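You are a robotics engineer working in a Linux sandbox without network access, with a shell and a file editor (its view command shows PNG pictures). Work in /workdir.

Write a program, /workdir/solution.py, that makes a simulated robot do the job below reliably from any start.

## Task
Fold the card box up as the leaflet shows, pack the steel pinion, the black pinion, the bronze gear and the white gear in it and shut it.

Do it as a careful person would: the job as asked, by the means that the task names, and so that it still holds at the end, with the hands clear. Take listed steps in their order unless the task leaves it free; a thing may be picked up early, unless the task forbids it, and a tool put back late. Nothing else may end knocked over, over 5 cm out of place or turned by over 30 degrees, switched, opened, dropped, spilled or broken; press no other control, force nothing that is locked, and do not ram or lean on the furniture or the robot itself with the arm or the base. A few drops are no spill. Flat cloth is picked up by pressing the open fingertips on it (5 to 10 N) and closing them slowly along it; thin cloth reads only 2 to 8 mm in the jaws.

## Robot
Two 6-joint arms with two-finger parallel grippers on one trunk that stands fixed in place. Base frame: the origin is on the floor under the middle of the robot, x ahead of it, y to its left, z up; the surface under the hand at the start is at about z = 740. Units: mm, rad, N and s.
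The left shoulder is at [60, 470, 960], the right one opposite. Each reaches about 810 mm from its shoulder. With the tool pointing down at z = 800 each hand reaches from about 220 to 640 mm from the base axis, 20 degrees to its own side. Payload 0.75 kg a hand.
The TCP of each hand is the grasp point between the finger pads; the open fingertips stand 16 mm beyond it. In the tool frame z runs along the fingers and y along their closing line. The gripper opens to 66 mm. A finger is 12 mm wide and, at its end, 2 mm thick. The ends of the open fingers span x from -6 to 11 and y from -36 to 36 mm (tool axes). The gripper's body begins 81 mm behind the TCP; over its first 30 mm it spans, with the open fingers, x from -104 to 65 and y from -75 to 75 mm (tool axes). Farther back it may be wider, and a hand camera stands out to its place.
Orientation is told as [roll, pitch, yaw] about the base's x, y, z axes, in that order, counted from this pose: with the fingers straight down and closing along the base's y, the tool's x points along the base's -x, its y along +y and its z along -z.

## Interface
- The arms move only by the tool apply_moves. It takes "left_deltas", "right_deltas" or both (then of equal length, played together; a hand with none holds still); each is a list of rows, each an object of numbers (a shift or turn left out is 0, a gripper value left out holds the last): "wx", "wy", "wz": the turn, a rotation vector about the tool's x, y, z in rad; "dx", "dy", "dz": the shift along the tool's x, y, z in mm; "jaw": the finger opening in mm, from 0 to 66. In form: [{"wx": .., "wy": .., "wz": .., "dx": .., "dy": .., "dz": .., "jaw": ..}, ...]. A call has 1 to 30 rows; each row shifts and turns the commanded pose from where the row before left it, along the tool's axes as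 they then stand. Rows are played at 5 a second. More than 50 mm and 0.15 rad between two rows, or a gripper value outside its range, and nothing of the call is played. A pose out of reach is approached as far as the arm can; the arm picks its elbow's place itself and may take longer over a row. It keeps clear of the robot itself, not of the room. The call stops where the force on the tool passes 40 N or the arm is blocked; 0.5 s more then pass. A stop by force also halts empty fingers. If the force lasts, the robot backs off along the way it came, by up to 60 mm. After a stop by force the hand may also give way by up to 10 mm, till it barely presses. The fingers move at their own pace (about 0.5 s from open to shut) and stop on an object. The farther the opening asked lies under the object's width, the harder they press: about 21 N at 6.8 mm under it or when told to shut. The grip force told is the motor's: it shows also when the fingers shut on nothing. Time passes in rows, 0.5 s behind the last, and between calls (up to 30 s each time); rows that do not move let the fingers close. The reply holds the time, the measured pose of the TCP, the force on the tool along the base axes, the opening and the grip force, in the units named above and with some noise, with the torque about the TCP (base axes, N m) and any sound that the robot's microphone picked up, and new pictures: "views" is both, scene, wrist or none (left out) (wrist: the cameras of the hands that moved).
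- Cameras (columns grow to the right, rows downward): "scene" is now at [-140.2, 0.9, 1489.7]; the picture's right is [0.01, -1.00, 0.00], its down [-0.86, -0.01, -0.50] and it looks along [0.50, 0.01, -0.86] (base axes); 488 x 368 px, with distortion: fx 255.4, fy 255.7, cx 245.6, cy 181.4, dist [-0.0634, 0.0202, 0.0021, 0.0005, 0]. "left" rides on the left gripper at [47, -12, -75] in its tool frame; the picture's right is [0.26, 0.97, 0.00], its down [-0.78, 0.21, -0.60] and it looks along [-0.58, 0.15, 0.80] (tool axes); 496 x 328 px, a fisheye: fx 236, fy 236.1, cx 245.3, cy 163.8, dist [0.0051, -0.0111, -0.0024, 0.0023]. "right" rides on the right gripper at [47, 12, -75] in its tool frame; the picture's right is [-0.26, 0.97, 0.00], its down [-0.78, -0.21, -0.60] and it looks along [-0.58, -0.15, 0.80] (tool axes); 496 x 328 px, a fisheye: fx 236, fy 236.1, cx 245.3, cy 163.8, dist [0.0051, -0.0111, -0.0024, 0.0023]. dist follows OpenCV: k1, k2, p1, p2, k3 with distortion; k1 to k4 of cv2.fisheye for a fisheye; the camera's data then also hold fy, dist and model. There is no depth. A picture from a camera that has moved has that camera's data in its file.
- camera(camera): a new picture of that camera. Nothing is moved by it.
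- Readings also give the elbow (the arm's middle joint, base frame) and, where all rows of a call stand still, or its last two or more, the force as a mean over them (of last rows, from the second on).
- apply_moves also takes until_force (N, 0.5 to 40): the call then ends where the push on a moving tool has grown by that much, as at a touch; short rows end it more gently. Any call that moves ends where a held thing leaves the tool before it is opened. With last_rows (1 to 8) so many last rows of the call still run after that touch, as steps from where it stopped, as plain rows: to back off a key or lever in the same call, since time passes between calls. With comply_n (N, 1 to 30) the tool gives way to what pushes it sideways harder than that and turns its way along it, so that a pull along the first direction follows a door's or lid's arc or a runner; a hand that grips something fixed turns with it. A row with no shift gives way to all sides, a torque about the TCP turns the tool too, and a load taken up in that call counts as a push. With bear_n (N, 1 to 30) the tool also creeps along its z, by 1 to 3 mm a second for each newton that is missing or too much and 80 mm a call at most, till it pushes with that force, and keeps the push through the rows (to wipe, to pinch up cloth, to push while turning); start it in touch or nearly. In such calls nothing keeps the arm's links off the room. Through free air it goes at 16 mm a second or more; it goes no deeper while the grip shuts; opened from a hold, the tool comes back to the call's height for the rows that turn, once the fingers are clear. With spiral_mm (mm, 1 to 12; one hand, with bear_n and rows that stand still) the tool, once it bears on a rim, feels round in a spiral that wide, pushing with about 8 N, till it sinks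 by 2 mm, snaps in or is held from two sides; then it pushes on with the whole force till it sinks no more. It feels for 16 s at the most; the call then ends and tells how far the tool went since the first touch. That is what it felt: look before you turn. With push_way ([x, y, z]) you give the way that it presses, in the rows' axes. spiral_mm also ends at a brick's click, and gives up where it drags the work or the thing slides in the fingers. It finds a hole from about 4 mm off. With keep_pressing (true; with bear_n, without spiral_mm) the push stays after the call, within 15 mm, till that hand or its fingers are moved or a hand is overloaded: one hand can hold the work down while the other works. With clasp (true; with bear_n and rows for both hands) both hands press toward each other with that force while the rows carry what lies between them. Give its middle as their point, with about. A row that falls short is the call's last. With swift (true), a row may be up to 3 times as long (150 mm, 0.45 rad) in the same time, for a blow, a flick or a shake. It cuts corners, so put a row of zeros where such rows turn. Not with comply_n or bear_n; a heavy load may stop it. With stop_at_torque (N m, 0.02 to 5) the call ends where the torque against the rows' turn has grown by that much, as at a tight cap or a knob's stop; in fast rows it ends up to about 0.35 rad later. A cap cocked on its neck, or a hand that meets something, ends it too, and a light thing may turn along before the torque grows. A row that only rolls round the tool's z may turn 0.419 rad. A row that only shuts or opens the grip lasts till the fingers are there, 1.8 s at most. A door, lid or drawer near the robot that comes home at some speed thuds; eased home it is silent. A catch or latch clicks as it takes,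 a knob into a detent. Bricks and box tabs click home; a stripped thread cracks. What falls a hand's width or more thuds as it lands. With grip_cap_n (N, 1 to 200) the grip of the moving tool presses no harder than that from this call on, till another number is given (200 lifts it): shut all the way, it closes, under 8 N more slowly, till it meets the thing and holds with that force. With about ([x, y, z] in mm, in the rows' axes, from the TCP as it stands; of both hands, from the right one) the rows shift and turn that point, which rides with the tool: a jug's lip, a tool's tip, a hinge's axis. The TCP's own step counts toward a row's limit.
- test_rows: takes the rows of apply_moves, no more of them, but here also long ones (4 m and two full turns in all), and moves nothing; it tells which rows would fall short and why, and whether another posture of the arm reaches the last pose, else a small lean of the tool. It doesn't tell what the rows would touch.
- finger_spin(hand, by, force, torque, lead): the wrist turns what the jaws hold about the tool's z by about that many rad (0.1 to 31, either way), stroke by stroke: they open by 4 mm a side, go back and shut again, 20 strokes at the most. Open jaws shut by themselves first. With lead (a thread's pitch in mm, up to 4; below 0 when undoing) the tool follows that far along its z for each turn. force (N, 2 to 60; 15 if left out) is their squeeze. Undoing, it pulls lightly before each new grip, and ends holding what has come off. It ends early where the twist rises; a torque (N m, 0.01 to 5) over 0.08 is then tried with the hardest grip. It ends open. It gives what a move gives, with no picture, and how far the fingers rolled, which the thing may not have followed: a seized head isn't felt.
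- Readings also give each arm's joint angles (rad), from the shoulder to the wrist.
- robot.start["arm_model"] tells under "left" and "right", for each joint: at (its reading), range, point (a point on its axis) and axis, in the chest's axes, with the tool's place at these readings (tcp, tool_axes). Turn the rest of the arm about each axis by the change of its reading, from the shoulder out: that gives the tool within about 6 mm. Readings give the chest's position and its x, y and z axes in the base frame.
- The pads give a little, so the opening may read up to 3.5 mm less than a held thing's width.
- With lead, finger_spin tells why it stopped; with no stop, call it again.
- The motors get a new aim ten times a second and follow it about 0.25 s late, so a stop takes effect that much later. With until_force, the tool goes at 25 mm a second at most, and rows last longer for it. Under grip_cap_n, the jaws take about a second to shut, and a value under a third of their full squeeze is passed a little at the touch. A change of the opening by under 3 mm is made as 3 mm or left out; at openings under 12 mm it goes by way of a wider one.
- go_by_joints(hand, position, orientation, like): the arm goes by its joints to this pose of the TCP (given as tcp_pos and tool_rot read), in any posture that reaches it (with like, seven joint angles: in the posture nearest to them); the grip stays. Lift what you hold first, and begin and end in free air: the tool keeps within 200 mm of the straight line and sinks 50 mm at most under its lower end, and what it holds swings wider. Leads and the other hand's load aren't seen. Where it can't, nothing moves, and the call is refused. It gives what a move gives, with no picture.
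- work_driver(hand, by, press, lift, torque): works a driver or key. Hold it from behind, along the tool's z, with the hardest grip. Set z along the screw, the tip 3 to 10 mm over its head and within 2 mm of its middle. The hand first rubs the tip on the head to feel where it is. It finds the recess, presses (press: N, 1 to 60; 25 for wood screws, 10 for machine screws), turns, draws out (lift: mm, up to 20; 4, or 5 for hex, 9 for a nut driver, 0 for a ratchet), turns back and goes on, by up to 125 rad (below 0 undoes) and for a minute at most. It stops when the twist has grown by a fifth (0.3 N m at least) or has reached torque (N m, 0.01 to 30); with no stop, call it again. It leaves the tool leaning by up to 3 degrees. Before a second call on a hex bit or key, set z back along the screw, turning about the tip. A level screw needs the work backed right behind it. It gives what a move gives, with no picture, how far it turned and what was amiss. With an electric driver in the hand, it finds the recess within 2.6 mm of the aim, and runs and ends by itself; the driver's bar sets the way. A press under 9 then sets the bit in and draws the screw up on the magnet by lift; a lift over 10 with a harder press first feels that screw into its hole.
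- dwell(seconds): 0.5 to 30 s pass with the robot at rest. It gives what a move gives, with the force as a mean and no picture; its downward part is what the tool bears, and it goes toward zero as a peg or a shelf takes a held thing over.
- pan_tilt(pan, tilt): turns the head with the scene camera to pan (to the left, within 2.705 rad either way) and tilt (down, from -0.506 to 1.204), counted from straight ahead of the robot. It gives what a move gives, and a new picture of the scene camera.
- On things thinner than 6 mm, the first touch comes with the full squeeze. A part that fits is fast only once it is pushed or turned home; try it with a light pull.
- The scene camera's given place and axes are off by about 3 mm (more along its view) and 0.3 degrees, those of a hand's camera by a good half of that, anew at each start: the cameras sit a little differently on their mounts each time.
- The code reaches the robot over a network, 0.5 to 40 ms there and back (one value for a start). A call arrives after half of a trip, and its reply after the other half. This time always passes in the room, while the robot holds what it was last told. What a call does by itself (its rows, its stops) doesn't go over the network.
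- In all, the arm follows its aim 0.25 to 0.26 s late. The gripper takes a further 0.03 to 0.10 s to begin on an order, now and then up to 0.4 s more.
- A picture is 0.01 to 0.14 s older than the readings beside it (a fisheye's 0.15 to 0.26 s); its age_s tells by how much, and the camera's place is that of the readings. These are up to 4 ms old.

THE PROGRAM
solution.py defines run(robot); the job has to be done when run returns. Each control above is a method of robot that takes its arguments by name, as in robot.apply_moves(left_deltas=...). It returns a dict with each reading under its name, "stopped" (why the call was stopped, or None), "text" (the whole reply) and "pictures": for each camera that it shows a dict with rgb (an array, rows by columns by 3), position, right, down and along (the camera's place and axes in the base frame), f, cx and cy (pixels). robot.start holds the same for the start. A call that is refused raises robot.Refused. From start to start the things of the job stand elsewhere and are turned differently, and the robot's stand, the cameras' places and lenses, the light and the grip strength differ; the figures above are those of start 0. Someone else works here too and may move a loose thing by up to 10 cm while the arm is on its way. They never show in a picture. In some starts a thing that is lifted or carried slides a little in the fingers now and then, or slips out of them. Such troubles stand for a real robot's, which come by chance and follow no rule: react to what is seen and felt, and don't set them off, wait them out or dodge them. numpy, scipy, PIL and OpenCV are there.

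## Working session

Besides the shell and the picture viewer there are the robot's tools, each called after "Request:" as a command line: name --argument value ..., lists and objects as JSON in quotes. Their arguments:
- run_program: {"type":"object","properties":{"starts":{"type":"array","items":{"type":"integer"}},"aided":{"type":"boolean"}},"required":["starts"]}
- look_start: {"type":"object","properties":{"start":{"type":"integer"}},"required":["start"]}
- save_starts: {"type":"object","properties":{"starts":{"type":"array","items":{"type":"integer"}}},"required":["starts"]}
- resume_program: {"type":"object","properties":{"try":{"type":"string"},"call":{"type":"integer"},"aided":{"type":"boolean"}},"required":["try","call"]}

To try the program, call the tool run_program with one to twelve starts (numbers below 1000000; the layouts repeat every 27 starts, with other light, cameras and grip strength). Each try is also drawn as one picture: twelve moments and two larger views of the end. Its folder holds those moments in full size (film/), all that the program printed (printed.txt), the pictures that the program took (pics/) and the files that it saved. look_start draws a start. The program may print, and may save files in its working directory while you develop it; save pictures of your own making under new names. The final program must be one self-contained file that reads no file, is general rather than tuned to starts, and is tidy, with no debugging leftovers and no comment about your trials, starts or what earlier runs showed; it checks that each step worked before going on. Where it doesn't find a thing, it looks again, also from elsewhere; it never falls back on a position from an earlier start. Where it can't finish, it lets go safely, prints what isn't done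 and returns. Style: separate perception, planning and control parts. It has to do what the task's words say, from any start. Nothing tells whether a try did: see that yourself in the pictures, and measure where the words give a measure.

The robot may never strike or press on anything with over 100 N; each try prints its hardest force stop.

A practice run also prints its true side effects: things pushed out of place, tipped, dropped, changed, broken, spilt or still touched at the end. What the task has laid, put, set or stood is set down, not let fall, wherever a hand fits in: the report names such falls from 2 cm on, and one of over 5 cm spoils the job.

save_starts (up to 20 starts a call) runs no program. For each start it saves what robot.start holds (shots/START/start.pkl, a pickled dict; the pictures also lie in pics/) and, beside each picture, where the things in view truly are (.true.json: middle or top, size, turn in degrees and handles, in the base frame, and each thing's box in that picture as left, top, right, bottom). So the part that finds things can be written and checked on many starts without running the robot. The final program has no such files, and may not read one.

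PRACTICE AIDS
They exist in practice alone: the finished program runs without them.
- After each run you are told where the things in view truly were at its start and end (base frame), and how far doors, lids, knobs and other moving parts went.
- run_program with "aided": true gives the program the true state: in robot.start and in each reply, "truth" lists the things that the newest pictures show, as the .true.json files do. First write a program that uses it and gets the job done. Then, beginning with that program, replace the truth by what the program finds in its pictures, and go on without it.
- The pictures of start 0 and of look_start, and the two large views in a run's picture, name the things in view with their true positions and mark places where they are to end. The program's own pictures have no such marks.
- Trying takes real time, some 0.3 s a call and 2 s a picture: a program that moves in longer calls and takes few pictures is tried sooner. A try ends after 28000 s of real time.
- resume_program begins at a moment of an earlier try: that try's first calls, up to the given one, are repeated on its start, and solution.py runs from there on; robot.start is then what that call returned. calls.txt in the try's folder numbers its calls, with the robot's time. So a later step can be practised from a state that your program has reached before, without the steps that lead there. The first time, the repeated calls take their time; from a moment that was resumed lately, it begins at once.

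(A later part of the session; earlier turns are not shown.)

```bash
cd /workdir; cat src/e_job.py
```

```text
# ----------------------------------------------------------------------------
# The job
# ----------------------------------------------------------------------------
class Job:
    """The leaflet's steps. Each begins and ends with the hands at home and is checked by a look."""

    def __init__(self, robot):
        self.rig = Rig(robot)
        self.box = None
        self.scene = None
        self.doing = "finding the box"
        self.unsure = {}
        self.packed = []

    def do(self):
        self.survey()
        self.fold()
        self.pack()
        self.close()

    def close(self):
        self.attempt("shutting the lid", self.shut, self.is_shut)

    def give_up(self):
        try:
            self.let_go()
        except Failure as problem:
            print(f"The hands could not be drawn back ({problem}).")

    def fold(self):
        def over(name, least):
            return lambda: self.box.angles[name] > least

        for side in SIDES:
            self.attempt(f"folding the {side} side up", lambda: self.fold_side(side), over(f"{side} side", 76), 6)
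        for end in ENDS:
            self.attempt(f"folding the {end} ears in", lambda: self.fold_ears(end), lambda: not self.open_ears(end))
        self.attempt("raising the front wall", self.raise_front, over("front", 28), 6)
        self.attempt("rolling the inner wall over", self.roll_front, over("front", 80))
        self.attempt("pressing the tabs home", self.seat_tabs, lambda: self.rig.clicks >= 2)
        self.attempt("raising the back wall", self.raise_back, over("back", 25))
        for side in SIDES:
            self.attempt(f"folding the {side} wing", lambda: self.fold_wing(side), over(f"{side} wing", 76))
        self.attempt("folding the flap", self.fold_flap, over("flap", 48))

    def attempt(self, name, action, done, tries=4):
        """Act and look until the step is done. An action marks the creases that it works on."""
        for _ in range(tries):
            self.doing = name
            if done():
                return
            self.unsure = {}
            try:
                action()
            except Failure as problem:
                print(f"{name}: {problem}")
            self.let_go()
            self.look(self.unsure)
        if not done():
            raise Failure("it did not work in several tries")

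    # Looking

    def find_blank(self):
        """Look for the flat blank with the head, turning it if need be."""
        for pan, tilt in ((0, 0.95), (0.4, 0.95), (-0.4, 0.95)):
            self.rig.turn_head(pan, tilt)
            scene = self.rig.picture("scene")
            box, agree = fit_box([scene], search_box(scene, Box((350, 0, 0)), range(-72, 73, 4)), ())
            if agree > 60:
                return scene, box
        raise Failure("the blank is not in sight")

    def survey(self):
        """Find the blank and calibrate arms and cameras on it."""
        rig = self.rig
        rig.go({hand: [home(hand)] for hand in HANDS})
        for hand in HANDS:
            rig.anchor(hand)
        for _ in range(3):
            scene, box = self.find_blank()
            views = [scene]
            for hand in HANDS:
                views += [rig.picture(hand, [pose]) for pose in survey_poses(hand, box)]
                rig.go({hand: [home(hand)]}, 300)
            if distance(self.find_blank()[1].pose, box.pose)[0] > 3:
                continue
            self.box, mounts, flaws, agree = calibrate(views, box)
            if np.median(agree) > 60:
                rig.calibrate(mounts, flaws)
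                return self.look()
        raise Failure("the pictures of the blank do not agree")

    def inspect(self, point):
        """A picture from straight over a point of the box, by the nearer hand."""
        target = apply(self.box.pose, point)
        hand = gear_hand(target)
        view = self.rig.picture(hand, [viewpoint(hand, target, attitude(0, -22), 300)])
        self.rig.go({hand: [home(hand)]}, 300)
        return view

    def look(self, unsure=None):
        """Update the box; `unsure` gives the angles hoped for at the creases just worked on."""
        unsure = unsure or {}
        self.scene = self.rig.picture("scene")
        expected = search_box(self.scene, self.box.folded(unsure), range(-24, 25, 3))
        self.box, agree = fit_box([self.scene], expected, unsure)
        if any("side" in name or "ear" in name for name in unsure):
            end = 1 if self.box.place[1] > 0 else -1
            views = [self.scene, self.inspect((0, 70 * end, 0))]
            self.box, agree = fit_box(views, Box(self.box.place, expected.angles), unsure)
        if agree < 30:
            raise Failure("the box is not to be seen as expected")

    def tip(self, hand, finger=None):
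        """Where the fingertips' middle, or the tip on the side `finger`, is in the box frame."""
        arm = self.rig.arms[hand]
        pose = np.linalg.inv(self.box.pose) @ arm.pose
        across = 0.0 if finger is None else np.sign(pose[:3, 1] @ finger) * arm.jaw / 2
        return apply(pose, (TIP_X, across, TIP))

    # Holding and moving the box

    def hold(self, hand, y, rotation, force):
        """Press the box's floor on the table with shut fingers."""
        rig, box = self.rig, self.box
        rig.go({hand: [at(box, (0, y - 40 * np.sign(rotation[1, 2]), 110), rotation, jaw=0),
                       at(box, (0, y, 60), rotation), at(box, (0, y, 16), rotation)]})
        rig.touch({hand: [at(box, (0, y, 7), rotation)]})
        rig.play({hand: [Step(push=-force * EZ)]}, 100)

    def let_go(self):
        """Ease off, open the fingers, back out and go home."""
        rig = self.rig
        for hand in sorted(HANDS, key=lambda hand: -rig.arms[hand].push[2]):
            arm = rig.arms[hand]
            if distance(arm.target, home(hand))[0] < 10:
                continue
            grips = arm.opening > arm.jaw + 1
            rig.play({hand: [Step(push=FREE, jaw=min(OPEN, arm.opening + 14) if grips else None)]}, rest=2)
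            arm.resync()
            rig.go({hand: way_home(hand, arm.target, self.box.folded(self.unsure))}, 300)
        for hand in HANDS:
            rig.anchor(hand)

    def bring(self, name):
        """Slide the blank to a work place, with no gear in its way."""
        for _ in range(5):
            self.clear_gears()
            shift, swing = distance(self.box.pose, Box(WORK[name]).pose)
            if shift < 12 and swing < 0.05:
                return
            self.drag(Box(WORK[name], self.box.angles))
            self.let_go()
            self.look()
        raise Failure("the blank does not slide into place")

    def drag(self, end):
        rig, start = self.rig, self.box
        spots = drag_spots(start, end)

        def over(box, hand, height):
            return drag_pose(box, hand, spots[hand], height)

        rig.go({hand: [Step(over(start, hand, 90), 0), over(start, hand, 16)] for hand in HANDS})
        rig.touch({hand: [over(start, hand, 6)] for hand in HANDS}, 7)
        paths = {hand: [] for hand in HANDS}
        for hand, path in paths.items():
            off = rig.arms[hand].target @ np.linalg.inv(over(start, hand, 0))
            for place in np.linspace(start.place, end.place, 7)[1:]:
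                way = over(Box(place), hand, 0)[:3, 3] - over(start, hand, 0)[:3, 3]
                pull = 2.5 * way / max(np.linalg.norm(way), 5)
                path.append(Step(off @ over(Box(place), hand, 0), push=pull - 7 * EZ))
        rig.play(paths, 70, rest=1, together=True)
        rig.play({hand: [Step(push=FREE), frame(position=30 * EZ) @ rig.arms[hand].target] for hand in HANDS})
        self.box = end

    # Gears

    def pick(self, hand, gear, rotation):
        """Take a gear by its hub, the fingertips resting on its disc; gives where it was."""
        rig, arm = self.rig, self.rig.arms[hand]
        view = rig.picture(hand, [Step(gear_pose(gear, 75, rotation), OPEN)])
        seen = [other for other in find_gears(view, self.box) if np.linalg.norm(other - gear) < 14]
        if not seen:
            raise Failure("the gear is no longer there")
        gear = gear + (seen[0] - gear) * np.interp(lean_of(rotation), (20, 34), (0.6, 0.1))
        rig.go({hand: [Step(gear_pose(gear, 35, rotation), 56), gear_pose(gear, 17, rotation)]}, 120, 2)
        rig.play({hand: [Step(jaw=31)]}, rest=1)
        rig.touch({hand: [gear_pose(gear, DISC + 1, rotation)]}, 4)
        rig.play({hand: [Step(jaw=0, push=-2 * EZ)]}, rest=3)
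        self.check_grip(hand)
        arm.settle()
        return gear

    def check_grip(self, hand):
        if not 14 < self.rig.arms[hand].opening < 54:
            raise Failure("no gear is in the fingers")

    def carry(self, hand, rotation, way, floor=0.0):
        """Carry the gear through (point, height of its underside) and set it down at the end."""
        rig, spot = self.rig, way[-1][0]
        path = [Step(gear_pose(point, DISC + height, rotation), push=FREE) for point, height in way]
        rig.go({hand: path + [gear_pose(spot, DISC + floor + 7, rotation)]}, 150, 2)
        self.check_grip(hand)
        rig.touch({hand: [gear_pose(spot, DISC + floor + 1, rotation)]}, 5)
        rig.play({hand: [Step(jaw=rig.arms[hand].opening + 12, push=FREE)]}, rest=3)
        rig.go({hand: [gear_pose(spot, 85, rotation)]}, 150)

    def park(self, gear):
        hand = gear_hand(gear)
        rotation = picking_attitude(hand, gear)
        spot = parking_spot(hand, gear, rotation, bare_spots(self.scene, 44), swept_area(self.box))
        gear = self.pick(hand, gear, rotation)
        self.carry(hand, rotation, [(gear, LOW), (spot, LOW)])

    def clear_gears(self):
        """Set aside the gears that lie in the card's way."""
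        def in_the_way():
            area = swept_area(self.box)
            gears = [gear for gear in find_gears(self.scene, self.box) if area.query(gear)[0] < 44
                     or abs(gear[1]) < 300]
            return sorted(gears, key=lambda gear: -abs(gear[1]))

        doing, unsure = self.doing, self.unsure
        self.attempt("setting the gears aside", lambda: self.park(in_the_way()[0]), lambda: not in_the_way(), 12)
        self.doing, self.unsure = doing, unsure

    def sort_gears(self, views):
        """The gears seen in the box, in its frame, and those outside, in the base frame."""
        inside, outside = [], []
        for view in views:
            for gear in find_gears(view, self.box):
                local = apply(np.linalg.inv(self.box.pose), (*gear, TABLE))[:2]
                group, point = (inside, local) if np.abs(local).max() < 80 else (outside, gear)
                if all(np.linalg.norm(point - other) > 25 for other in group):
                    group.append(point)
        return inside, outside

    def pack(self):
        self.attempt("packing the gears", self.pack_one, lambda: not self.sort_gears([self.scene])[1], 14)

    def pack_one(self):
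        outside = self.sort_gears([self.scene])[1]
        if not outside:
            raise Failure("no gear is in sight")
        gear = min(outside, key=lambda gear: abs(gear[1]))
        hand = gear_hand(gear)
        rotation = gear_attitude(hand, self.box.place[:2], PACK_LEAN)
        if not reaches(hand, gear, rotation):
            return self.park(gear)
        slot = next(slot for slot in SLOTS[hand] if slot not in self.packed)
        gear = self.pick(hand, gear, rotation)
        self.carry(hand, rotation, packing_way(self.box, hand, gear, slot), CARD)
        self.packed.append(slot)

    # Leaflet steps 2 and 3: side walls and ears

    def set_down(self, foot, out, rotation, force):
        """Set the right hand's outer fingertip on the table, open, at a point of the box frame."""
        def finger(height):
            return at(self.box, foot + height * EZ, rotation, out, OPEN)

        self.rig.go({"right": [finger(45), finger(15)]}, 200, 2)
        self.rig.touch({"right": [finger(5)]}, force)

    def pry(self, hinge, out, width, rotation, upto):
        """Raise a flat panel by friction on its edge until it keeps a gap. The left fingers
        rest on the floor and first slide the card against the right fingertip. Gives where
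        the panel's hinge has been felt to be."""
        rig, box, holder = self.rig, self.box, self.rig.arms["left"]

        def finger(point, push=None):
            return at(box, point, rotation, out, OPEN, push)

        def on_edge(rise, down=0.0):
            angle = np.degrees(np.arcsin(rise / width))
            along, way = swung(out, angle)
            return finger(hinge + (width - 1.5) * along, min(angle / 5, 5) * way - 13 * along - down * EZ)

        self.set_down(hinge + (width + 6) * out, out, rotation, 10)
        way = box.pose[:3, :3] @ out
        rig.play({"left": [Step(frame(position=11 * way) @ holder.target, push=4 * way - 7 * EZ)]}, 30, rest=1)
        holder.settle()
        hinge = self.tip("right", out) - width * out
        rig.play({"right": [on_edge(0, 10)], "left": [Step(push=9 * way - 25 * EZ)]}, 50, rest=1)
        for rise in (2, 5, 9, 13, *np.arange(15, width - 3, 2.0)):
            rig.play({"right": [on_edge(rise)]}, 20)
            reach = self.tip("right", out) - hinge
            if np.hypot(reach @ out, reach[2]) < width - 15:
                raise Failure("the finger slipped off the edge")
            if reach[2] > width * np.sin(np.radians(upto)):
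                break
        rig.wait(6)
        top = self.tip("right", out)
        hinge = top - np.sqrt(width ** 2 - reach[2] ** 2) * out - reach[2] * EZ
        clear = hinge + (width + 6) * out + reach[2] * EZ
        rig.play({"right": [finger(top, FREE), finger(clear)], "left": [Step(push=-22 * EZ)]}, 60)
        holder.settle()
        return hinge

    def fold_side(self, side):
        """Pry a side wall up and sweep it far past upright, as the crease springs back."""
        self.bring(side)
        rig, box, out = self.rig, self.box, SIDES[side] * EX
        rotation, lean = PRYING[side]
        self.unsure = {f"{side} side": 90, f"{side} front ear": -25, f"{side} back ear": -25}

        def finger(angle, radius, push=FREE, jaw=OPEN):
            return at(box, hinge + radius * swung(out, angle)[0], rotation, out, jaw, push)

        def pressing(angle, lift, thrust):
            along, way = swung(out, angle)
            return lift * way - thrust * along

        rig.go({"right": [at(box, 60 * out + (0, -130, 100), rotation)]})
        self.hold("left", 16, leaning("left", lean), 7)
        hinge = 81.5 * out - 12 * EY
        if box.angles[f"{side} side"] < 7:
            hinge = self.pry(hinge, out, 53.5, rotation, 18)
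        hinge = hinge - 18 * EY
        self.set_down(hinge + 56.5 * out, out, rotation, 5)
        scoop = [finger(a, 52, pressing(a, min(a / 4, 5), 12)) for a in (0, 1, 2, 3, 5, 8, 12, 16, 20, 25, 30)]
        rig.play({"right": scoop, "left": [Step(push=6 * box.pose[:3, :3] @ out - 25 * EZ)]}, 40, rest=1)
        sweep = [finger(a - 2, np.interp(a, (30, 80), (52, 42)),
                        pressing(a, np.interp(a, (130, 148), (5, 10)), np.interp(a, (30, 70), (12, 0))),
                        np.interp(a, (50, 90), (OPEN, 26))) for a in (*range(40, 141, 10), 148)]
        rig.play({"right": sweep, "left": [Step(push=-25 * EZ)]}, 70, rest=1)
        for force in range(11, 26, 2):
            reach = self.tip("right", out) - hinge
            self.spy.log('      felt %.0f' % np.degrees(np.arctan2(reach[2], reach @ out)))
            if np.degrees(np.arctan2(reach[2], reach @ out)) > 147:
                break
            rig.play({"right": [finger(150, 42, pressing(152, force, 0), 26)]}, 70)
        rig.arms["right"].settle()
        rig.wait(8, right=box.pose[:3, :3] @ pressing(152, 9, 0))
        back = [finger(a, 44, FREE, np.interp(a, (80, 125), (50, 26))) for a in (135, 120, 105, 90, 78)]
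        rig.play({"right": back + [finger(82, 87, jaw=50)]})

    def open_ears(self, end):
        return [side for side in SIDES if self.box.angles[f"{side} {end} ear"] < 72]

    def twist(self, hand, grip, start, most, rest):
        """With the open fingers astride a panel, grip it, bend it from `start` to `most`, let
        the crease set, ease it back to where it will rest and open the fingers."""
        rig = self.rig
        rig.play({hand: [Step(jaw=0)]}, rest=3)
        if rig.arms[hand].opening < 1:
            raise Failure("no card is in the fingers")
        try:
            rig.play({hand: [grip(a, 0, 4) for a in np.linspace(start, most, 15)[1:]]}, rest=1)
            rig.wait(6)
            rig.play({hand: [grip(a, 0, 0) for a in np.linspace(most, rest, 5)[1:]]}, 200)
        finally:
            rig.play({hand: [grip(rest, 26, 0)]}, rest=1)

    def fold_ears(self, end):
        self.bring(end)
        rig, box, away = self.rig, self.box, ENDS[end]
        hand, holder = HANDS[::away]
        self.unsure = {f"{side} {end} ear": 87 for side in SIDES}
        self.hold(holder, -38 * away, leaning(holder, 26), 26)
        for side in self.open_ears(end):
            def grip(angle, jaw, force=0.0, high=30):
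                return ear_grip(box, side, end, angle, jaw, high, force)

            start = box.angles[f"{side} {end} ear"]
            rig.go({hand: [at(box, (30 * SIDES[side], 140 * away, 100), attitude(0))]})
            rig.go({hand: [grip(start, 58, high=90), grip(start, 58, high=62)]}, 200, 3)
            rig.play({hand: [grip(start, 58), grip(max(start, 10), 20)]}, 100)
            self.twist(hand, grip, max(start, 10), 146, 88)
            rig.play({hand: [grip(88, 26, high=90)]})

    # Leaflet steps 4 and 5: front wall and inner wall

    def raise_front(self):
        self.bring("back")
        rig, box, out = self.rig, self.box, -EY
        self.unsure = {"front": 45, "rim": 8, "inner": 8}

        def finger(angle, radius, lean, jaw=40):
            return at(box, hinge + radius * swung(out, angle)[0], attitude(0, -10, lean), out, jaw, FREE)

        self.hold("left", 20, leaning("left", 26), 7)
        hinge, rotation = 81.5 * out, attitude(15, -13, 10)
        if sum(box.angles[name] for name in self.unsure) < 12:
            hinge = self.pry(138 * out, out, 55, rotation, 36) - 56.5 * out
        self.set_down(hinge + 127 * out, out, rotation, 5)
        rig.play({"right": [finger(3, 128, 12, OPEN), finger(1.5, 126, 35)]}, 120)
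        rig.play({"right": [finger(a, r, 35) for a, r in ((1, 106), (5, 98), (14, 92), (25, 88))]}, 40, rest=1)
        rig.play({"right": [finger(a, 86, np.interp(a, (40, 100), (35, 24))) for a in range(35, 106, 10)]}, 80, rest=1)
        rig.wait(5)
        rig.play({"right": [finger(a, 86, 24) for a in (90, 75, 60)] + [finger(68, 135, 20)]}, 120)

    def roll_front(self):
        """Roll the inner wall over the ears with one finger and draw it against them."""
        rig, box = self.rig, self.box
        self.unsure = {"front": 90, "rim": 72, "inner": 105}
        front, bent = box.angles["front"] - 5, max(15, box.angles["rim"] + box.angles["inner"] - 10)

        def fingers(*poses):
            return [roll_finger(box, wall, max(bend, bent), *rest) for wall, bend, *rest in poses]

        self.hold("left", 20, leaning("left", 26), 27)
        rig.go({"right": fingers((front, 0, 90, 22, 0, 0, 15), (front, 0, 28, 22, 0, 0, 15))}, 200)
        rig.play({"right": fingers(
            (front + 7, 23, 28, 22, 0), (70, 28, 28, 22, 3), (88, 32, 26, 24, 4),
            (90, 48, 24, 26, 6), (90, 62, 24, 26, 7), (87, 76, 24, 26, 8), (84, 90, 24, 24, 8),
            (83, 104, 24, 22, 8), (85, 118, 25, 20, 8, 2), (88, 132, 28, 16, 7, 3), (90, 142, 32, 16, 5, 3),
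            (90, 144, 38, 16, 4, 2), (90, 144, 48, 10, 3, 2))}, 50, rest=1)
        for y, z, lean, force, lift in ((-55, 13, 4, 4, 2), (-63, 16, 0, 7, 3), (-70, 18, -3, 10, 3),
                                        (-76, 18, -3, 10, 0), (-76, 15, -3, 9, -10)):
            finger = at(box, (0, y, z), attitude(0, -5, lean), EY, OPEN, (0, -force, lift))
            brace = box.pose[:3, :3] @ (0, force, -27)
            rig.play({"right": [finger], "left": [Step(push=brace)]}, 40, rest=1)
        rig.play({"right": fingers((90, 180, 44, -3, 0), (90, 160, 44, 5, 0), (90, 140, 44, 16, 0)),
                  "left": [Step(push=-20 * EZ)]}, 30, rest=1)
        rig.play({"right": [at(box, point, attitude(0, -5, 20), EY, OPEN) for point in ((0, -30, 70), (0, -50, 120))]})

    def seat_tabs(self):
        """Press on the wall top until the tabs click into their slots."""
        rig, box, rotation = self.rig, self.box, attitude(-90, -5, -8)
        rig.go({"right": [at(box, (0, -78, 100), rotation, jaw=20), at(box, (0, -78, 66), rotation)]}, within=2)
        rig.touch({"right": [at(box, (0, -78, 60), rotation)]})
        for force in (12, 18, 24, 30):
            rig.play({"right": [Step(push=-force * EZ)]}, 40, rest=2)
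        self.box = box.folded({"rim": 84, "inner": 96})

    # Leaflet steps 6 and 7: back wall, wings and flap

    def raise_back(self):
        """Tip the tray by its front wall so that the lid leaves the table, and lift the lid."""
        rig, box, rotation = self.rig, self.box, attitude(0, -5)
        rig.go({"right": [at(box, (0, -78, 100), rotation, jaw=40), at(box, (0, -78, 30), rotation)]}, within=2)
        rig.play({"right": [Step(jaw=0)]}, rest=3)
        grip = np.linalg.inv(box.pose) @ rig.arms["right"].target
        self.box = box = Box(WORK["lid"], box.angles)
        self.unsure = {"back": 40, "lid": 8, "flap": 0}

        def tipped(angle):
            edge, swing = vec(0, -83, 0), turn(EX * np.radians(angle))
            return box.pose @ frame(swing, edge - swing @ edge) @ grip

        def under(y, z):
            return at(box, (0, y, z), attitude(0, -10, -35), EY, OPEN)

        rig.play({"right": [tipped(0)]}, 60)
        rig.go({"left": [under(350, 90), under(350, 10)]}, within=2)
        rig.play({"right": [tipped(5), tipped(10)]}, 50, rest=2)
        rig.play({"left": [under(305, 10)]}, 80, rest=1)
        rig.play({"right": [tipped(5), Step(tipped(0), push=-15 * EZ)]}, 50, rest=1)
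        way = [lid_carry(box, back, min(0.7 * back, 18)) for back in (6, 10, 15, 22, *range(30, 91, 10))]
        rig.play({"left": way + [lid_carry(box, 90, 22)]}, 120, rest=1)
        rig.wait(6)
        rig.play({"left": [lid_carry(box, *angles) for angles in ((80, 18), (65, 12), (52, 8))]}, 120, rest=1)
        rig.go({"left": [frame(position=70 * EZ) @ rig.arms["left"].target]})

    def fold_wing(self, side):
        rig, box = self.rig, self.box
        self.unsure = {f"{side} wing": 85, "flap": -10}
        start = box.angles[f"{side} wing"]
        self.hold("right", 10, leaning("right", 26), 28)
        rig.go({"left": [wing_grip(box, side, start, 50, 215), wing_grip(box, side, start, 50)]}, 200, 3)
        self.twist("left", lambda angle, jaw, _: wing_grip(box, side, angle, jaw), start, 150, 86)
        rig.play({"left": [wing_grip(box, side, 86, 26, 215)]})

    def fold_flap(self):
        rig, box = self.rig, self.box
        self.unsure = {"flap": 61, "back": box.angles["back"], "lid": box.angles["lid"]}
        start = box.angles["flap"]
        self.hold("right", 10, leaning("right", 26), 28)
        rig.go({"left": [flap_grip(box, start + 15, 50, 85), flap_grip(box, start, 50)]}, 200, 3)
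        self.twist("left", lambda angle, jaw, _: flap_grip(box, angle, jaw), start, 110, 64)
        rig.play({"left": [flap_grip(box, 64, 30, 85), at(box, (0, 300, 240), attitude(0, -5, -30))]})

    # Leaflet step 8: the lid

    def is_shut(self):
        angles = self.box.angles
        return angles["back"] > 82 and angles["back"] + angles["lid"] > 176 and angles["flap"] > 70

    def shut(self):
        rig, box = self.rig, self.box
        back, lid, flap = (box.angles[name] for name in ("back", "lid", "flap"))
        self.unsure = {"back": 89, "lid": 91, "flap": 87}

        def stop(y, z):
            return at(box, (0, y, z), attitude(0, -5, 45), EY, 0, FREE)

        rig.go({"right": [stop(-115, 80), stop(-95, 42), stop(-83, 42)],
                "left": [behind_lid(box, back, lid, 70, 45), behind_lid(box, back, lid, 40, 12)]}, 200, 2)
        rig.play({"left": [behind_lid(box, *way) for way in np.linspace((back, lid, 40), (88, lid + 12, 44), 5)]},
                 70, rest=1)
        for angle in np.linspace(max(lid + 13, 40), 64, 4):
            rig.play({"left": [over_hinge(box, angle)], "right": [Step(push=7 * EY)]}, 40, rest=1)
        rig.play({"left": [Step(push=FREE)], "right": [Step(push=FREE), stop(-125, 70)]}, 100)
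        rig.go({"right": [at(box, (0, -120, 170), attitude(0, -5, 10)), over_flap(box, 63, flap, 25),
                          over_flap(box, 63, flap, 6)]}, 200, 3)
        rig.play({"right": [over_flap(box, 64, 65)]}, 40, rest=1)
        rig.play({"right": [over_flap(box, 64, angle, push=6 * EY) for angle in (80, 95, 108, 118)]}, 40, rest=2)
        rig.play({"right": [over_flap(box, *angles, push=6 * EY) for angles in ((72, 118), (78, 114))]}, 40, rest=2)
        rig.play({"right": [on_lid(box, 78, 22, 56), on_lid(box, 78, 4, 56), on_lid(box, 79, 4, 10),
                            on_lid(box, 91, 4, 10)]}, 40, rest=2)
        rig.wait(6)
        rig.go({"left": [frame(position=(0, 60, 50)) @ rig.arms["left"].target]})


def run(robot):
    job = Job(robot)
    try:
        job.do()
        print("The box is folded, packed and shut.")
    except (Failure, robot.Refused) as problem:
        print(f"Not done: {job.doing} and all that follows it ({problem}).")
        job.give_up()
```

```bash
cd /workdir; cat dev/dbg.py dev/truth.py dev/full.py build.py lg.sh; cat dev/x2.py
```

```text
# ---- dev helpers
import pickle, json, os, time, sys, traceback
np.set_printoptions(precision=1, suppress=True, linewidth=200)
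TRUE_NAMES={'front':'front wall','rim':'wall top','inner':'inner wall','back':'back wall','lid':'lid','flap':'lid flap','far side':'right side','near side':'left side','far wing':'right lid wing','near wing':'left lid wing','far back ear':'right back ear','near back ear':'left back ear','far front ear':'right front ear','near front ear':'left front ear'}
SHORT={'front':'Fr','rim':'Rim','inner':'In','back':'Bk','lid':'Lid','flap':'Fl','far side':'fS','near side':'nS','far wing':'fW','near wing':'nW','far back ear':'fB','near back ear':'nB','far front ear':'fF','near front ear':'nF'}
GEARS=('steel pinion','black pinion','bronze gear','white gear')
DRY=False
def ints(v): return '('+','.join('%.0f'%x for x in v).replace('-0,','0,').replace('-0)','0)')+')'
class Spy:
    """counts calls, keeps the truth, writes log.txt"""
    def __init__(s, robot, n=0):
        s.r=robot; s.n=n; s.start=robot.start; s.Refused=robot.Refused; s.truth={}; s.fresh=set(); s.note(robot.start); s.job=None
        s.f=open('log.txt','w'); s.last={}; s.pics=0; s.joints=[]; s.gauge=np.eye(4)
    def log(s,*a): print(*a,file=s.f,flush=True)
    def note(s, r):
        s.t=r.get('t',getattr(s,'t',0))
        if 'truth' in r:
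            s.fresh=set()
            for t in r['truth']: s.truth[t['name']]=t; s.fresh.add(t['name'])
    def where(s):
        f=sys._getframe(2); o=[]
        while f:
            if isinstance(f.f_locals.get('self'),Job) and f.f_code.co_name not in('attempt','do','fold','<lambda>'): o.append('%s:%d'%(f.f_code.co_name,f.f_lineno))
            f=f.f_back
        return '<'.join(o[:2])
    def true_box(s):
        return s.gauge@table_frame(*s.place())
    def __getattr__(s, name):
        f=getattr(s.r,name)
        def g(**k):
            w=s.where(); r=f(**k); s.n+=1; s.note(r); job=s.job
            extra=[l for l in r['text'].split('\n') if not l.startswith(('t:','left_','right_','chest','head','truth','stops so far','left joints allow','right joints allow'))] if name!='camera' else []
            if name=='camera': s.pics+=1; name_='pic %s'%k['camera']
            else: name_=name if name!='apply_moves' else ''
            o='#%d %s %s'%(s.n,w,name_)
            P=s.true_box() if 'card box' in s.truth else job.box.pose if job.box is not None else np.eye(4)
            for h in HANDS:
                a=job.rig.arms[h]
                if h+'_deltas' in k or (name=='dwell' and a.pose[2,3]<TABLE+160):
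                    q=inverse(h,read_pose(r,h)); inv=np.linalg.inv(P); t=apply(inv@forward(h,q,a.flaws),(TIP_X,0,TIP)); g=apply(inv@a.target,(TIP_X,0,TIP))
                    o+=' %s%s e%s F%s j%.0f'%(h[0].upper(),ints(t),ints(t-g),ints(r[h+'_ft_force']),r[h+'_opening'])
                    s.joints.append(dict(n=s.n,hand=h,name=name,where=w,q=q,before=a.q.copy(),cmd=inverse(h,a.aim),goal=a.goal.copy(),lead=a.lead.copy(),bias=a.bias.copy(),push=a.push.copy(),rows=len(k.get(h+'_deltas',[])),force=r[h+'_ft_force']))
            print(o,s.changes(),' | '.join(extra)[:130],file=s.f,flush=True)
            return r
        return g
    def angles(s):
        return {k:s.truth['card box '+v]['now'] for k,v in TRUE_NAMES.items() if 'card box '+v in s.truth}
    def place(s):
        t=s.truth['card box']; c=np.array(t['centre'][:2]); yaw=np.radians(t['yaw'])
        A=[(0,0)];B=[c]
        for n,p in (('front wall',(0,-81.5)),('back wall',(0,81.5)),('left side',(-81.5,0)),('right side',(81.5,0))):
            if 'card box '+n in s.fresh: A.append(p); B.append(s.truth['card box '+n]['pivot'][:2])
        if len(A)>2:
            A=np.array(A,float);B=np.array(B,float);a,b=A-A.mean(0),B-B.mean(0); yaw=np.arctan2((a[:,0]*b[:,1]-a[:,1]*b[:,0]).sum(),(a*b).sum())
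            c=B.mean(0)-turn(EZ*yaw)[:2,:2]@A.mean(0)
        return vec(*c,yaw)
    def state(s):
        if 'card box' not in s.truth: return {}
        t=s.truth['card box']; p=s.place()
        o={'box':(p[0],p[1],np.degrees(p[2]),t.get('tilt',0))}
        o.update({SHORT[k]:(v,) for k,v in s.angles().items()})
        o.update({g[:2]:(*s.truth[g]['centre'],s.truth[g].get('tilt',0)) for g in GEARS if g in s.truth})
        return o
    def changes(s):
        o=[]
        for k,v in s.state().items():
            if k not in s.last or np.abs(np.subtract(v,s.last[k])).max()>=1.5: s.last[k]=v; o.append(k+(ints(v) if len(v)>1 else '=%.0f'%v))
        return ' '.join(o)
class Traced(Job):
    def __init__(s,robot):
        super().__init__(robot); robot.job=s; s.spy=robot; s.counts={}
    def save(s,name):
        d={k:v for k,v in s.__dict__.items() if k not in('rig','spy','scene','box','counts')}
        pickle.dump(dict(n=s.spy.n,job=d,box=(s.box.place,s.box.angles),arms={h:dict(a.__dict__) for h,a in s.rig.arms.items()},
            rig={k:v for k,v in s.rig.__dict__.items() if k not in('robot','arms','reply')},truth=s.spy.truth,gauge=s.spy.gauge),open('state_%03d.pkl'%s.spy.n,'wb'))
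        s.spy.log('== %d t%.0f %s'%(s.spy.n,s.spy.t,name))
    def load(s,st):
        s.__dict__.update(st['job']); s.box=Box(*st['box']); s.rig.__dict__.update(st['rig']); s.spy.truth={**st['truth'],**s.spy.truth}; s.spy.gauge=st['gauge']
        for h,a in s.rig.arms.items(): a.anchored=True; a.__dict__.update(st['arms'][h])
        s.__dict__.setdefault('packed',[])
    def attempt(s,name,action,done,*a,**k):
        def traced():
            s.save(name); s.counts[name]=s.counts.get(name,0)+1
            if name==STOP_AT or s.counts[name]>(MOST+5 if 'gears' in name else MOST): raise KeyboardInterrupt
            try: action()
            except Failure as e: s.spy.log('!! ',e); raise
        super().attempt(name,traced,done,*a,**k)
    def look(s,unsure=None):
        before=s.box; shots=[]; pic=s.rig.picture; err=None
        s.rig.picture=lambda *a,**k:(shots.append(pic(*a,**k)),seen.update({n:s.spy.truth[n] for n in s.spy.fresh}),shots[-1])[2]; seen={}
        try: super().look(unsure)
        except Failure as e: err=e
        finally: del s.rig.picture
        true=s.spy.angles(); fresh={k:v for k,v in true.items() if 'card box '+TRUE_NAMES[k] in seen}; b=s.box; o='   LOOK (%.0f,%.0f,%.1f)'%(*b.place[:2],np.degrees(b.place[2])); place=None
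        if true:
            if (s.spy.gauge==np.eye(4)).all(): s.spy.gauge=b.pose@np.linalg.inv(table_frame(*s.spy.place())); o+=' gauge%s'%ints(10*(b.place-s.spy.place())*(1,1,57))
            T=s.spy.true_box(); place=vec(*T[:2,3],np.arctan2(T[1,0],T[0,0])); d=b.place-place; o+=' err(%.1f,%.1f,%.1f)'%(*d[:2],np.degrees(d[2]))
        s.spy.log(o,' '.join('%s=%.0f%s'%(SHORT[k],v,'[%+.0f%s]'%(v-true[k],'' if k in fresh else '?') if k in true and abs(v-true[k])>3 else '') for k,v in b.angles.items() if abs(v)>0.5 or abs(true.get(k,0))>3),err or '')
        gears={g:apply(s.spy.gauge,s.spy.truth[g]['centre']) for g in GEARS if g in s.spy.truth}
        pickle.dump(dict(views=[{k:v for k,v in x.__dict__.items() if k in('pose','focal','centre','dist','fisheye','rgb','name','q','given')} for x in shots],gains=s.rig.gains,before=(before.place,before.angles),unsure=unsure,place=place,true=true,fresh=list(fresh),gears=gears,doing=s.doing),open('look_%03d.pkl'%s.spy.n,'wb'))
        if USE_TRUTH: s.box=Box(place if np.abs(d*(1,1,100)).max()>3 else b.place,{**before.angles,**(unsure or {}),**fresh})
        elif err: raise err
USE_TRUTH=False
STOP_AT=None; MOST=3
def script(job):
    if STATE: job.look(); job.fold(); job.pack(); job.close()
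    else: job.do()
def run(robot):
    st=min([pickle.load(open(f,'rb')) for f in STATE],key=lambda st:sum(np.abs(st['arms'][h]['q']-inverse(h,read_pose(robot.start,h))).sum() for h in HANDS)) if STATE else None
    spy=Spy(robot,st['n'] if st else 0); job=Traced(spy); t0=time.time()
    if st: job.load(st)
    try: script(job); print('DONE')
    except KeyboardInterrupt: print('stopped at',job.doing)
    except (Failure,robot.Refused) as e: print('Not done:',job.doing,e); job.give_up()
    except Exception: print(traceback.format_exc()[-900:])
    spy.log('end'); pickle.dump(spy.joints,open('joints.pkl','wb'))
    if job.box is not None: job.save('end')
    print('calls',spy.n,'pics',spy.pics,'t %.0f real %.0f'%(spy.t,time.time()-t0),{k.split(' ',1)[1]:v for k,v in job.counts.items() if v>1})

def hand_cloud(jaw):
    P=[]
    def box(x0,x1,y0,y1,z0,z1,s=8):
        g=[np.linspace(a,b,max(2,int(abs(b-a)/s)+1)) for a,b in((x0,x1),(y0,y1),(z0,z1))]
        G=np.stack(np.meshgrid(*g,indexing='ij'),-1); m=np.zeros(G.shape[:3],bool); m[[0,-1]]=1; m[:,[0,-1]]=1; m[:,:,[0,-1]]=1; P.append(G[m])
    for z in np.linspace(16,-75,24):
        x0=np.interp(-z,[-16,52],[0,-30]); x1=np.interp(-z,[-16,52],[9,28]); yi=np.interp(-z,[-16,55],[0,5]); yo=np.interp(-z,[-16,30,55],[2,21,25])
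        for s in (1,-1): box(x0,x1,s*(jaw/2+yi),s*(jaw/2+yo),z,z,6)
    box(-30,20,-76,76,-75,-125); box(-104,-45,-25,25,-88,-132); box(38,62,-25,25,-71,-92); box(-35,35,-35,35,-125,-230); box(-70,-30,-20,20,-110,-140)
    return np.vstack(P)
USE_TRUTH=True

#!/usr/bin/env python3
# build.py [exp.py [state.pkl ...]] : concatenates src (+ dev helpers and an experiment) into solution.py
import sys,glob,base64,pickle,os
s=''.join(open(f).read() for f in sorted(glob.glob('/workdir/src/*.py')))
if len(sys.argv)>1:
    s+='\n\n'+open('/workdir/dev/dbg.py').read()
    s+='\nSTATE=%r\n'%[os.path.abspath(f) for f in sys.argv[2:]]
    s+=open(sys.argv[1]).read()
compile(s,'solution.py','exec'); open('/workdir/solution.py','w').write(s)
#!/bin/bash
# lg.sh run from to : compact log between call numbers
awk -v a=$2 -v b=$3 '/^#/{n=substr($1,2)+0} n>=a&&n<=b' runs/$1*/log.txt | sed -E 's/(left|right) joints allow a turn about the tool.s z of: \[[^]]*\]( \| )?//g; s/<[a-z_]+:[0-9]+//; s/the commanded pose is now.*//; s/ +$//' | grep -v "pic scene$" | cut -c1-190
USE_TRUTH=True
def script(job):
    rig=job.rig; job.look(); box=job.box
    job.unsure = {"front": 90, "rim": 72, "inner": 105}
    def fingers(*poses): return [roll_finger(box,*p) for p in poses]
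    job.hold("left", 20, leaning("left", 26), 27)
    rig.go({"right": fingers((45, 15, 90, 22, 0, 0, 15), (45, 15, 28, 22, 0, 0, 15))}, 200)
    for p in WAY: rig.play({'right':fingers(p)},50)
    rig.arms["right"].resync()
    _, y, z = job.tip("right", EY)
    for drawn, force, lift, dz in PULL:
        finger = at(box, (0, y - drawn, z+dz), attitude(0, -5, max(-3, 8 - drawn)), EY, OPEN, (0, -force, lift))
        brace = box.pose[:3, :3] @ (0, min(force - 8, 15), -27)
        rig.play({"right": [finger], "left": [Step(push=brace)]}, 50, rest=1)
    rig.play({"right": fingers((90, 180, 44, -3, 0), (90, 160, 44, 5, 0), (90, 140, 44, 16, 0)),"left": [Step(push=-20 * EZ)]}, 30, rest=1)
    rig.play({"right": [at(box, point, attitude(0, -5, 20), EY, OPEN) for point in ((0, -30, 70), (0, -50, 120))]})
    job.let_go(); job.look()
WAY=((52, 23, 28, 22, 0), (70, 28, 28, 22, 3), (88, 32, 28, 24, 5),
            (92, 48, 28, 26, 8), (92, 62, 28, 26, 8), (88, 76, 28, 26, 8), (84, 90, 28, 24, 8),
            (83, 104, 28, 22, 8), (85, 118, 28, 20, 9, 2), (88, 132, 28, 16, 9, 4), (90, 142, 32, 16, 8, 5),
            (90, 144, 38, 16, 6, 5), (90, 144, 49, 10, 5, 5))
PULL=((4,12,2,0),(8,17,4,0),(12,18,4,0),(15,18,2,0),(15,17,-4,-1),(15,17,-8,-2),(15,17,-12,-3))
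```

```bash
cd /workdir; ./build.py dev/truth.py && python3 dev/dry.py 2>&1 | tail -15
```

```text
   pick:1142<pack_one:1204 xmax 624 | 
   carry:1155<pack_one:1205 xmax 624 | 
   carry:1158<pack_one:1205  | rB:Rim=10 rB:In=9 rB:nS=5
shutting the lid t 848 calls 324
   shut:1441<close:973 table 9 | lB:Lid=0 lB:Fl=1 rt:Fr=0 rt:Rim=4
   shut:1443<close:973  | lt:Lid=0 lB:Lid=0 lB:Fl=0 lB:fW=0
   shut:1446<close:973  | lt:Lid=0 lB:Lid=0 lB:Fl=0 lB:fW=0 rt:Fr=0 rt:Rim=4 lB:Bk=9
   shut:1446<close:973  | lB:Bk=10 lB:Lid=0 lB:Fl=0 lB:fW=0 rt:Fr=0 rt:Rim=4
   shut:1446<close:973  | lB:Lid=0 lB:Fl=0 lB:fW=0 rt:Fr=0 rt:Rim=4
   shut:1446<close:973  | lB:Lid=0 lB:Fl=0 lB:fW=0 rt:Fr=0 rt:Rim=4
   shut:1447<close:973  | lB:Lid=0 lB:Fl=0 lB:fW=0 rt:Fr=0 rt:Rim=4
   shut:1453<close:973  | rt:Rim=0 rt:In=2 rt:Fr=3
   shut:1456<close:973  | lB:Lid=0 lB:Fl=0 lB:fW=0
   let_go:1091<close:973  | rt:Lid=0
t 897 calls 342
```

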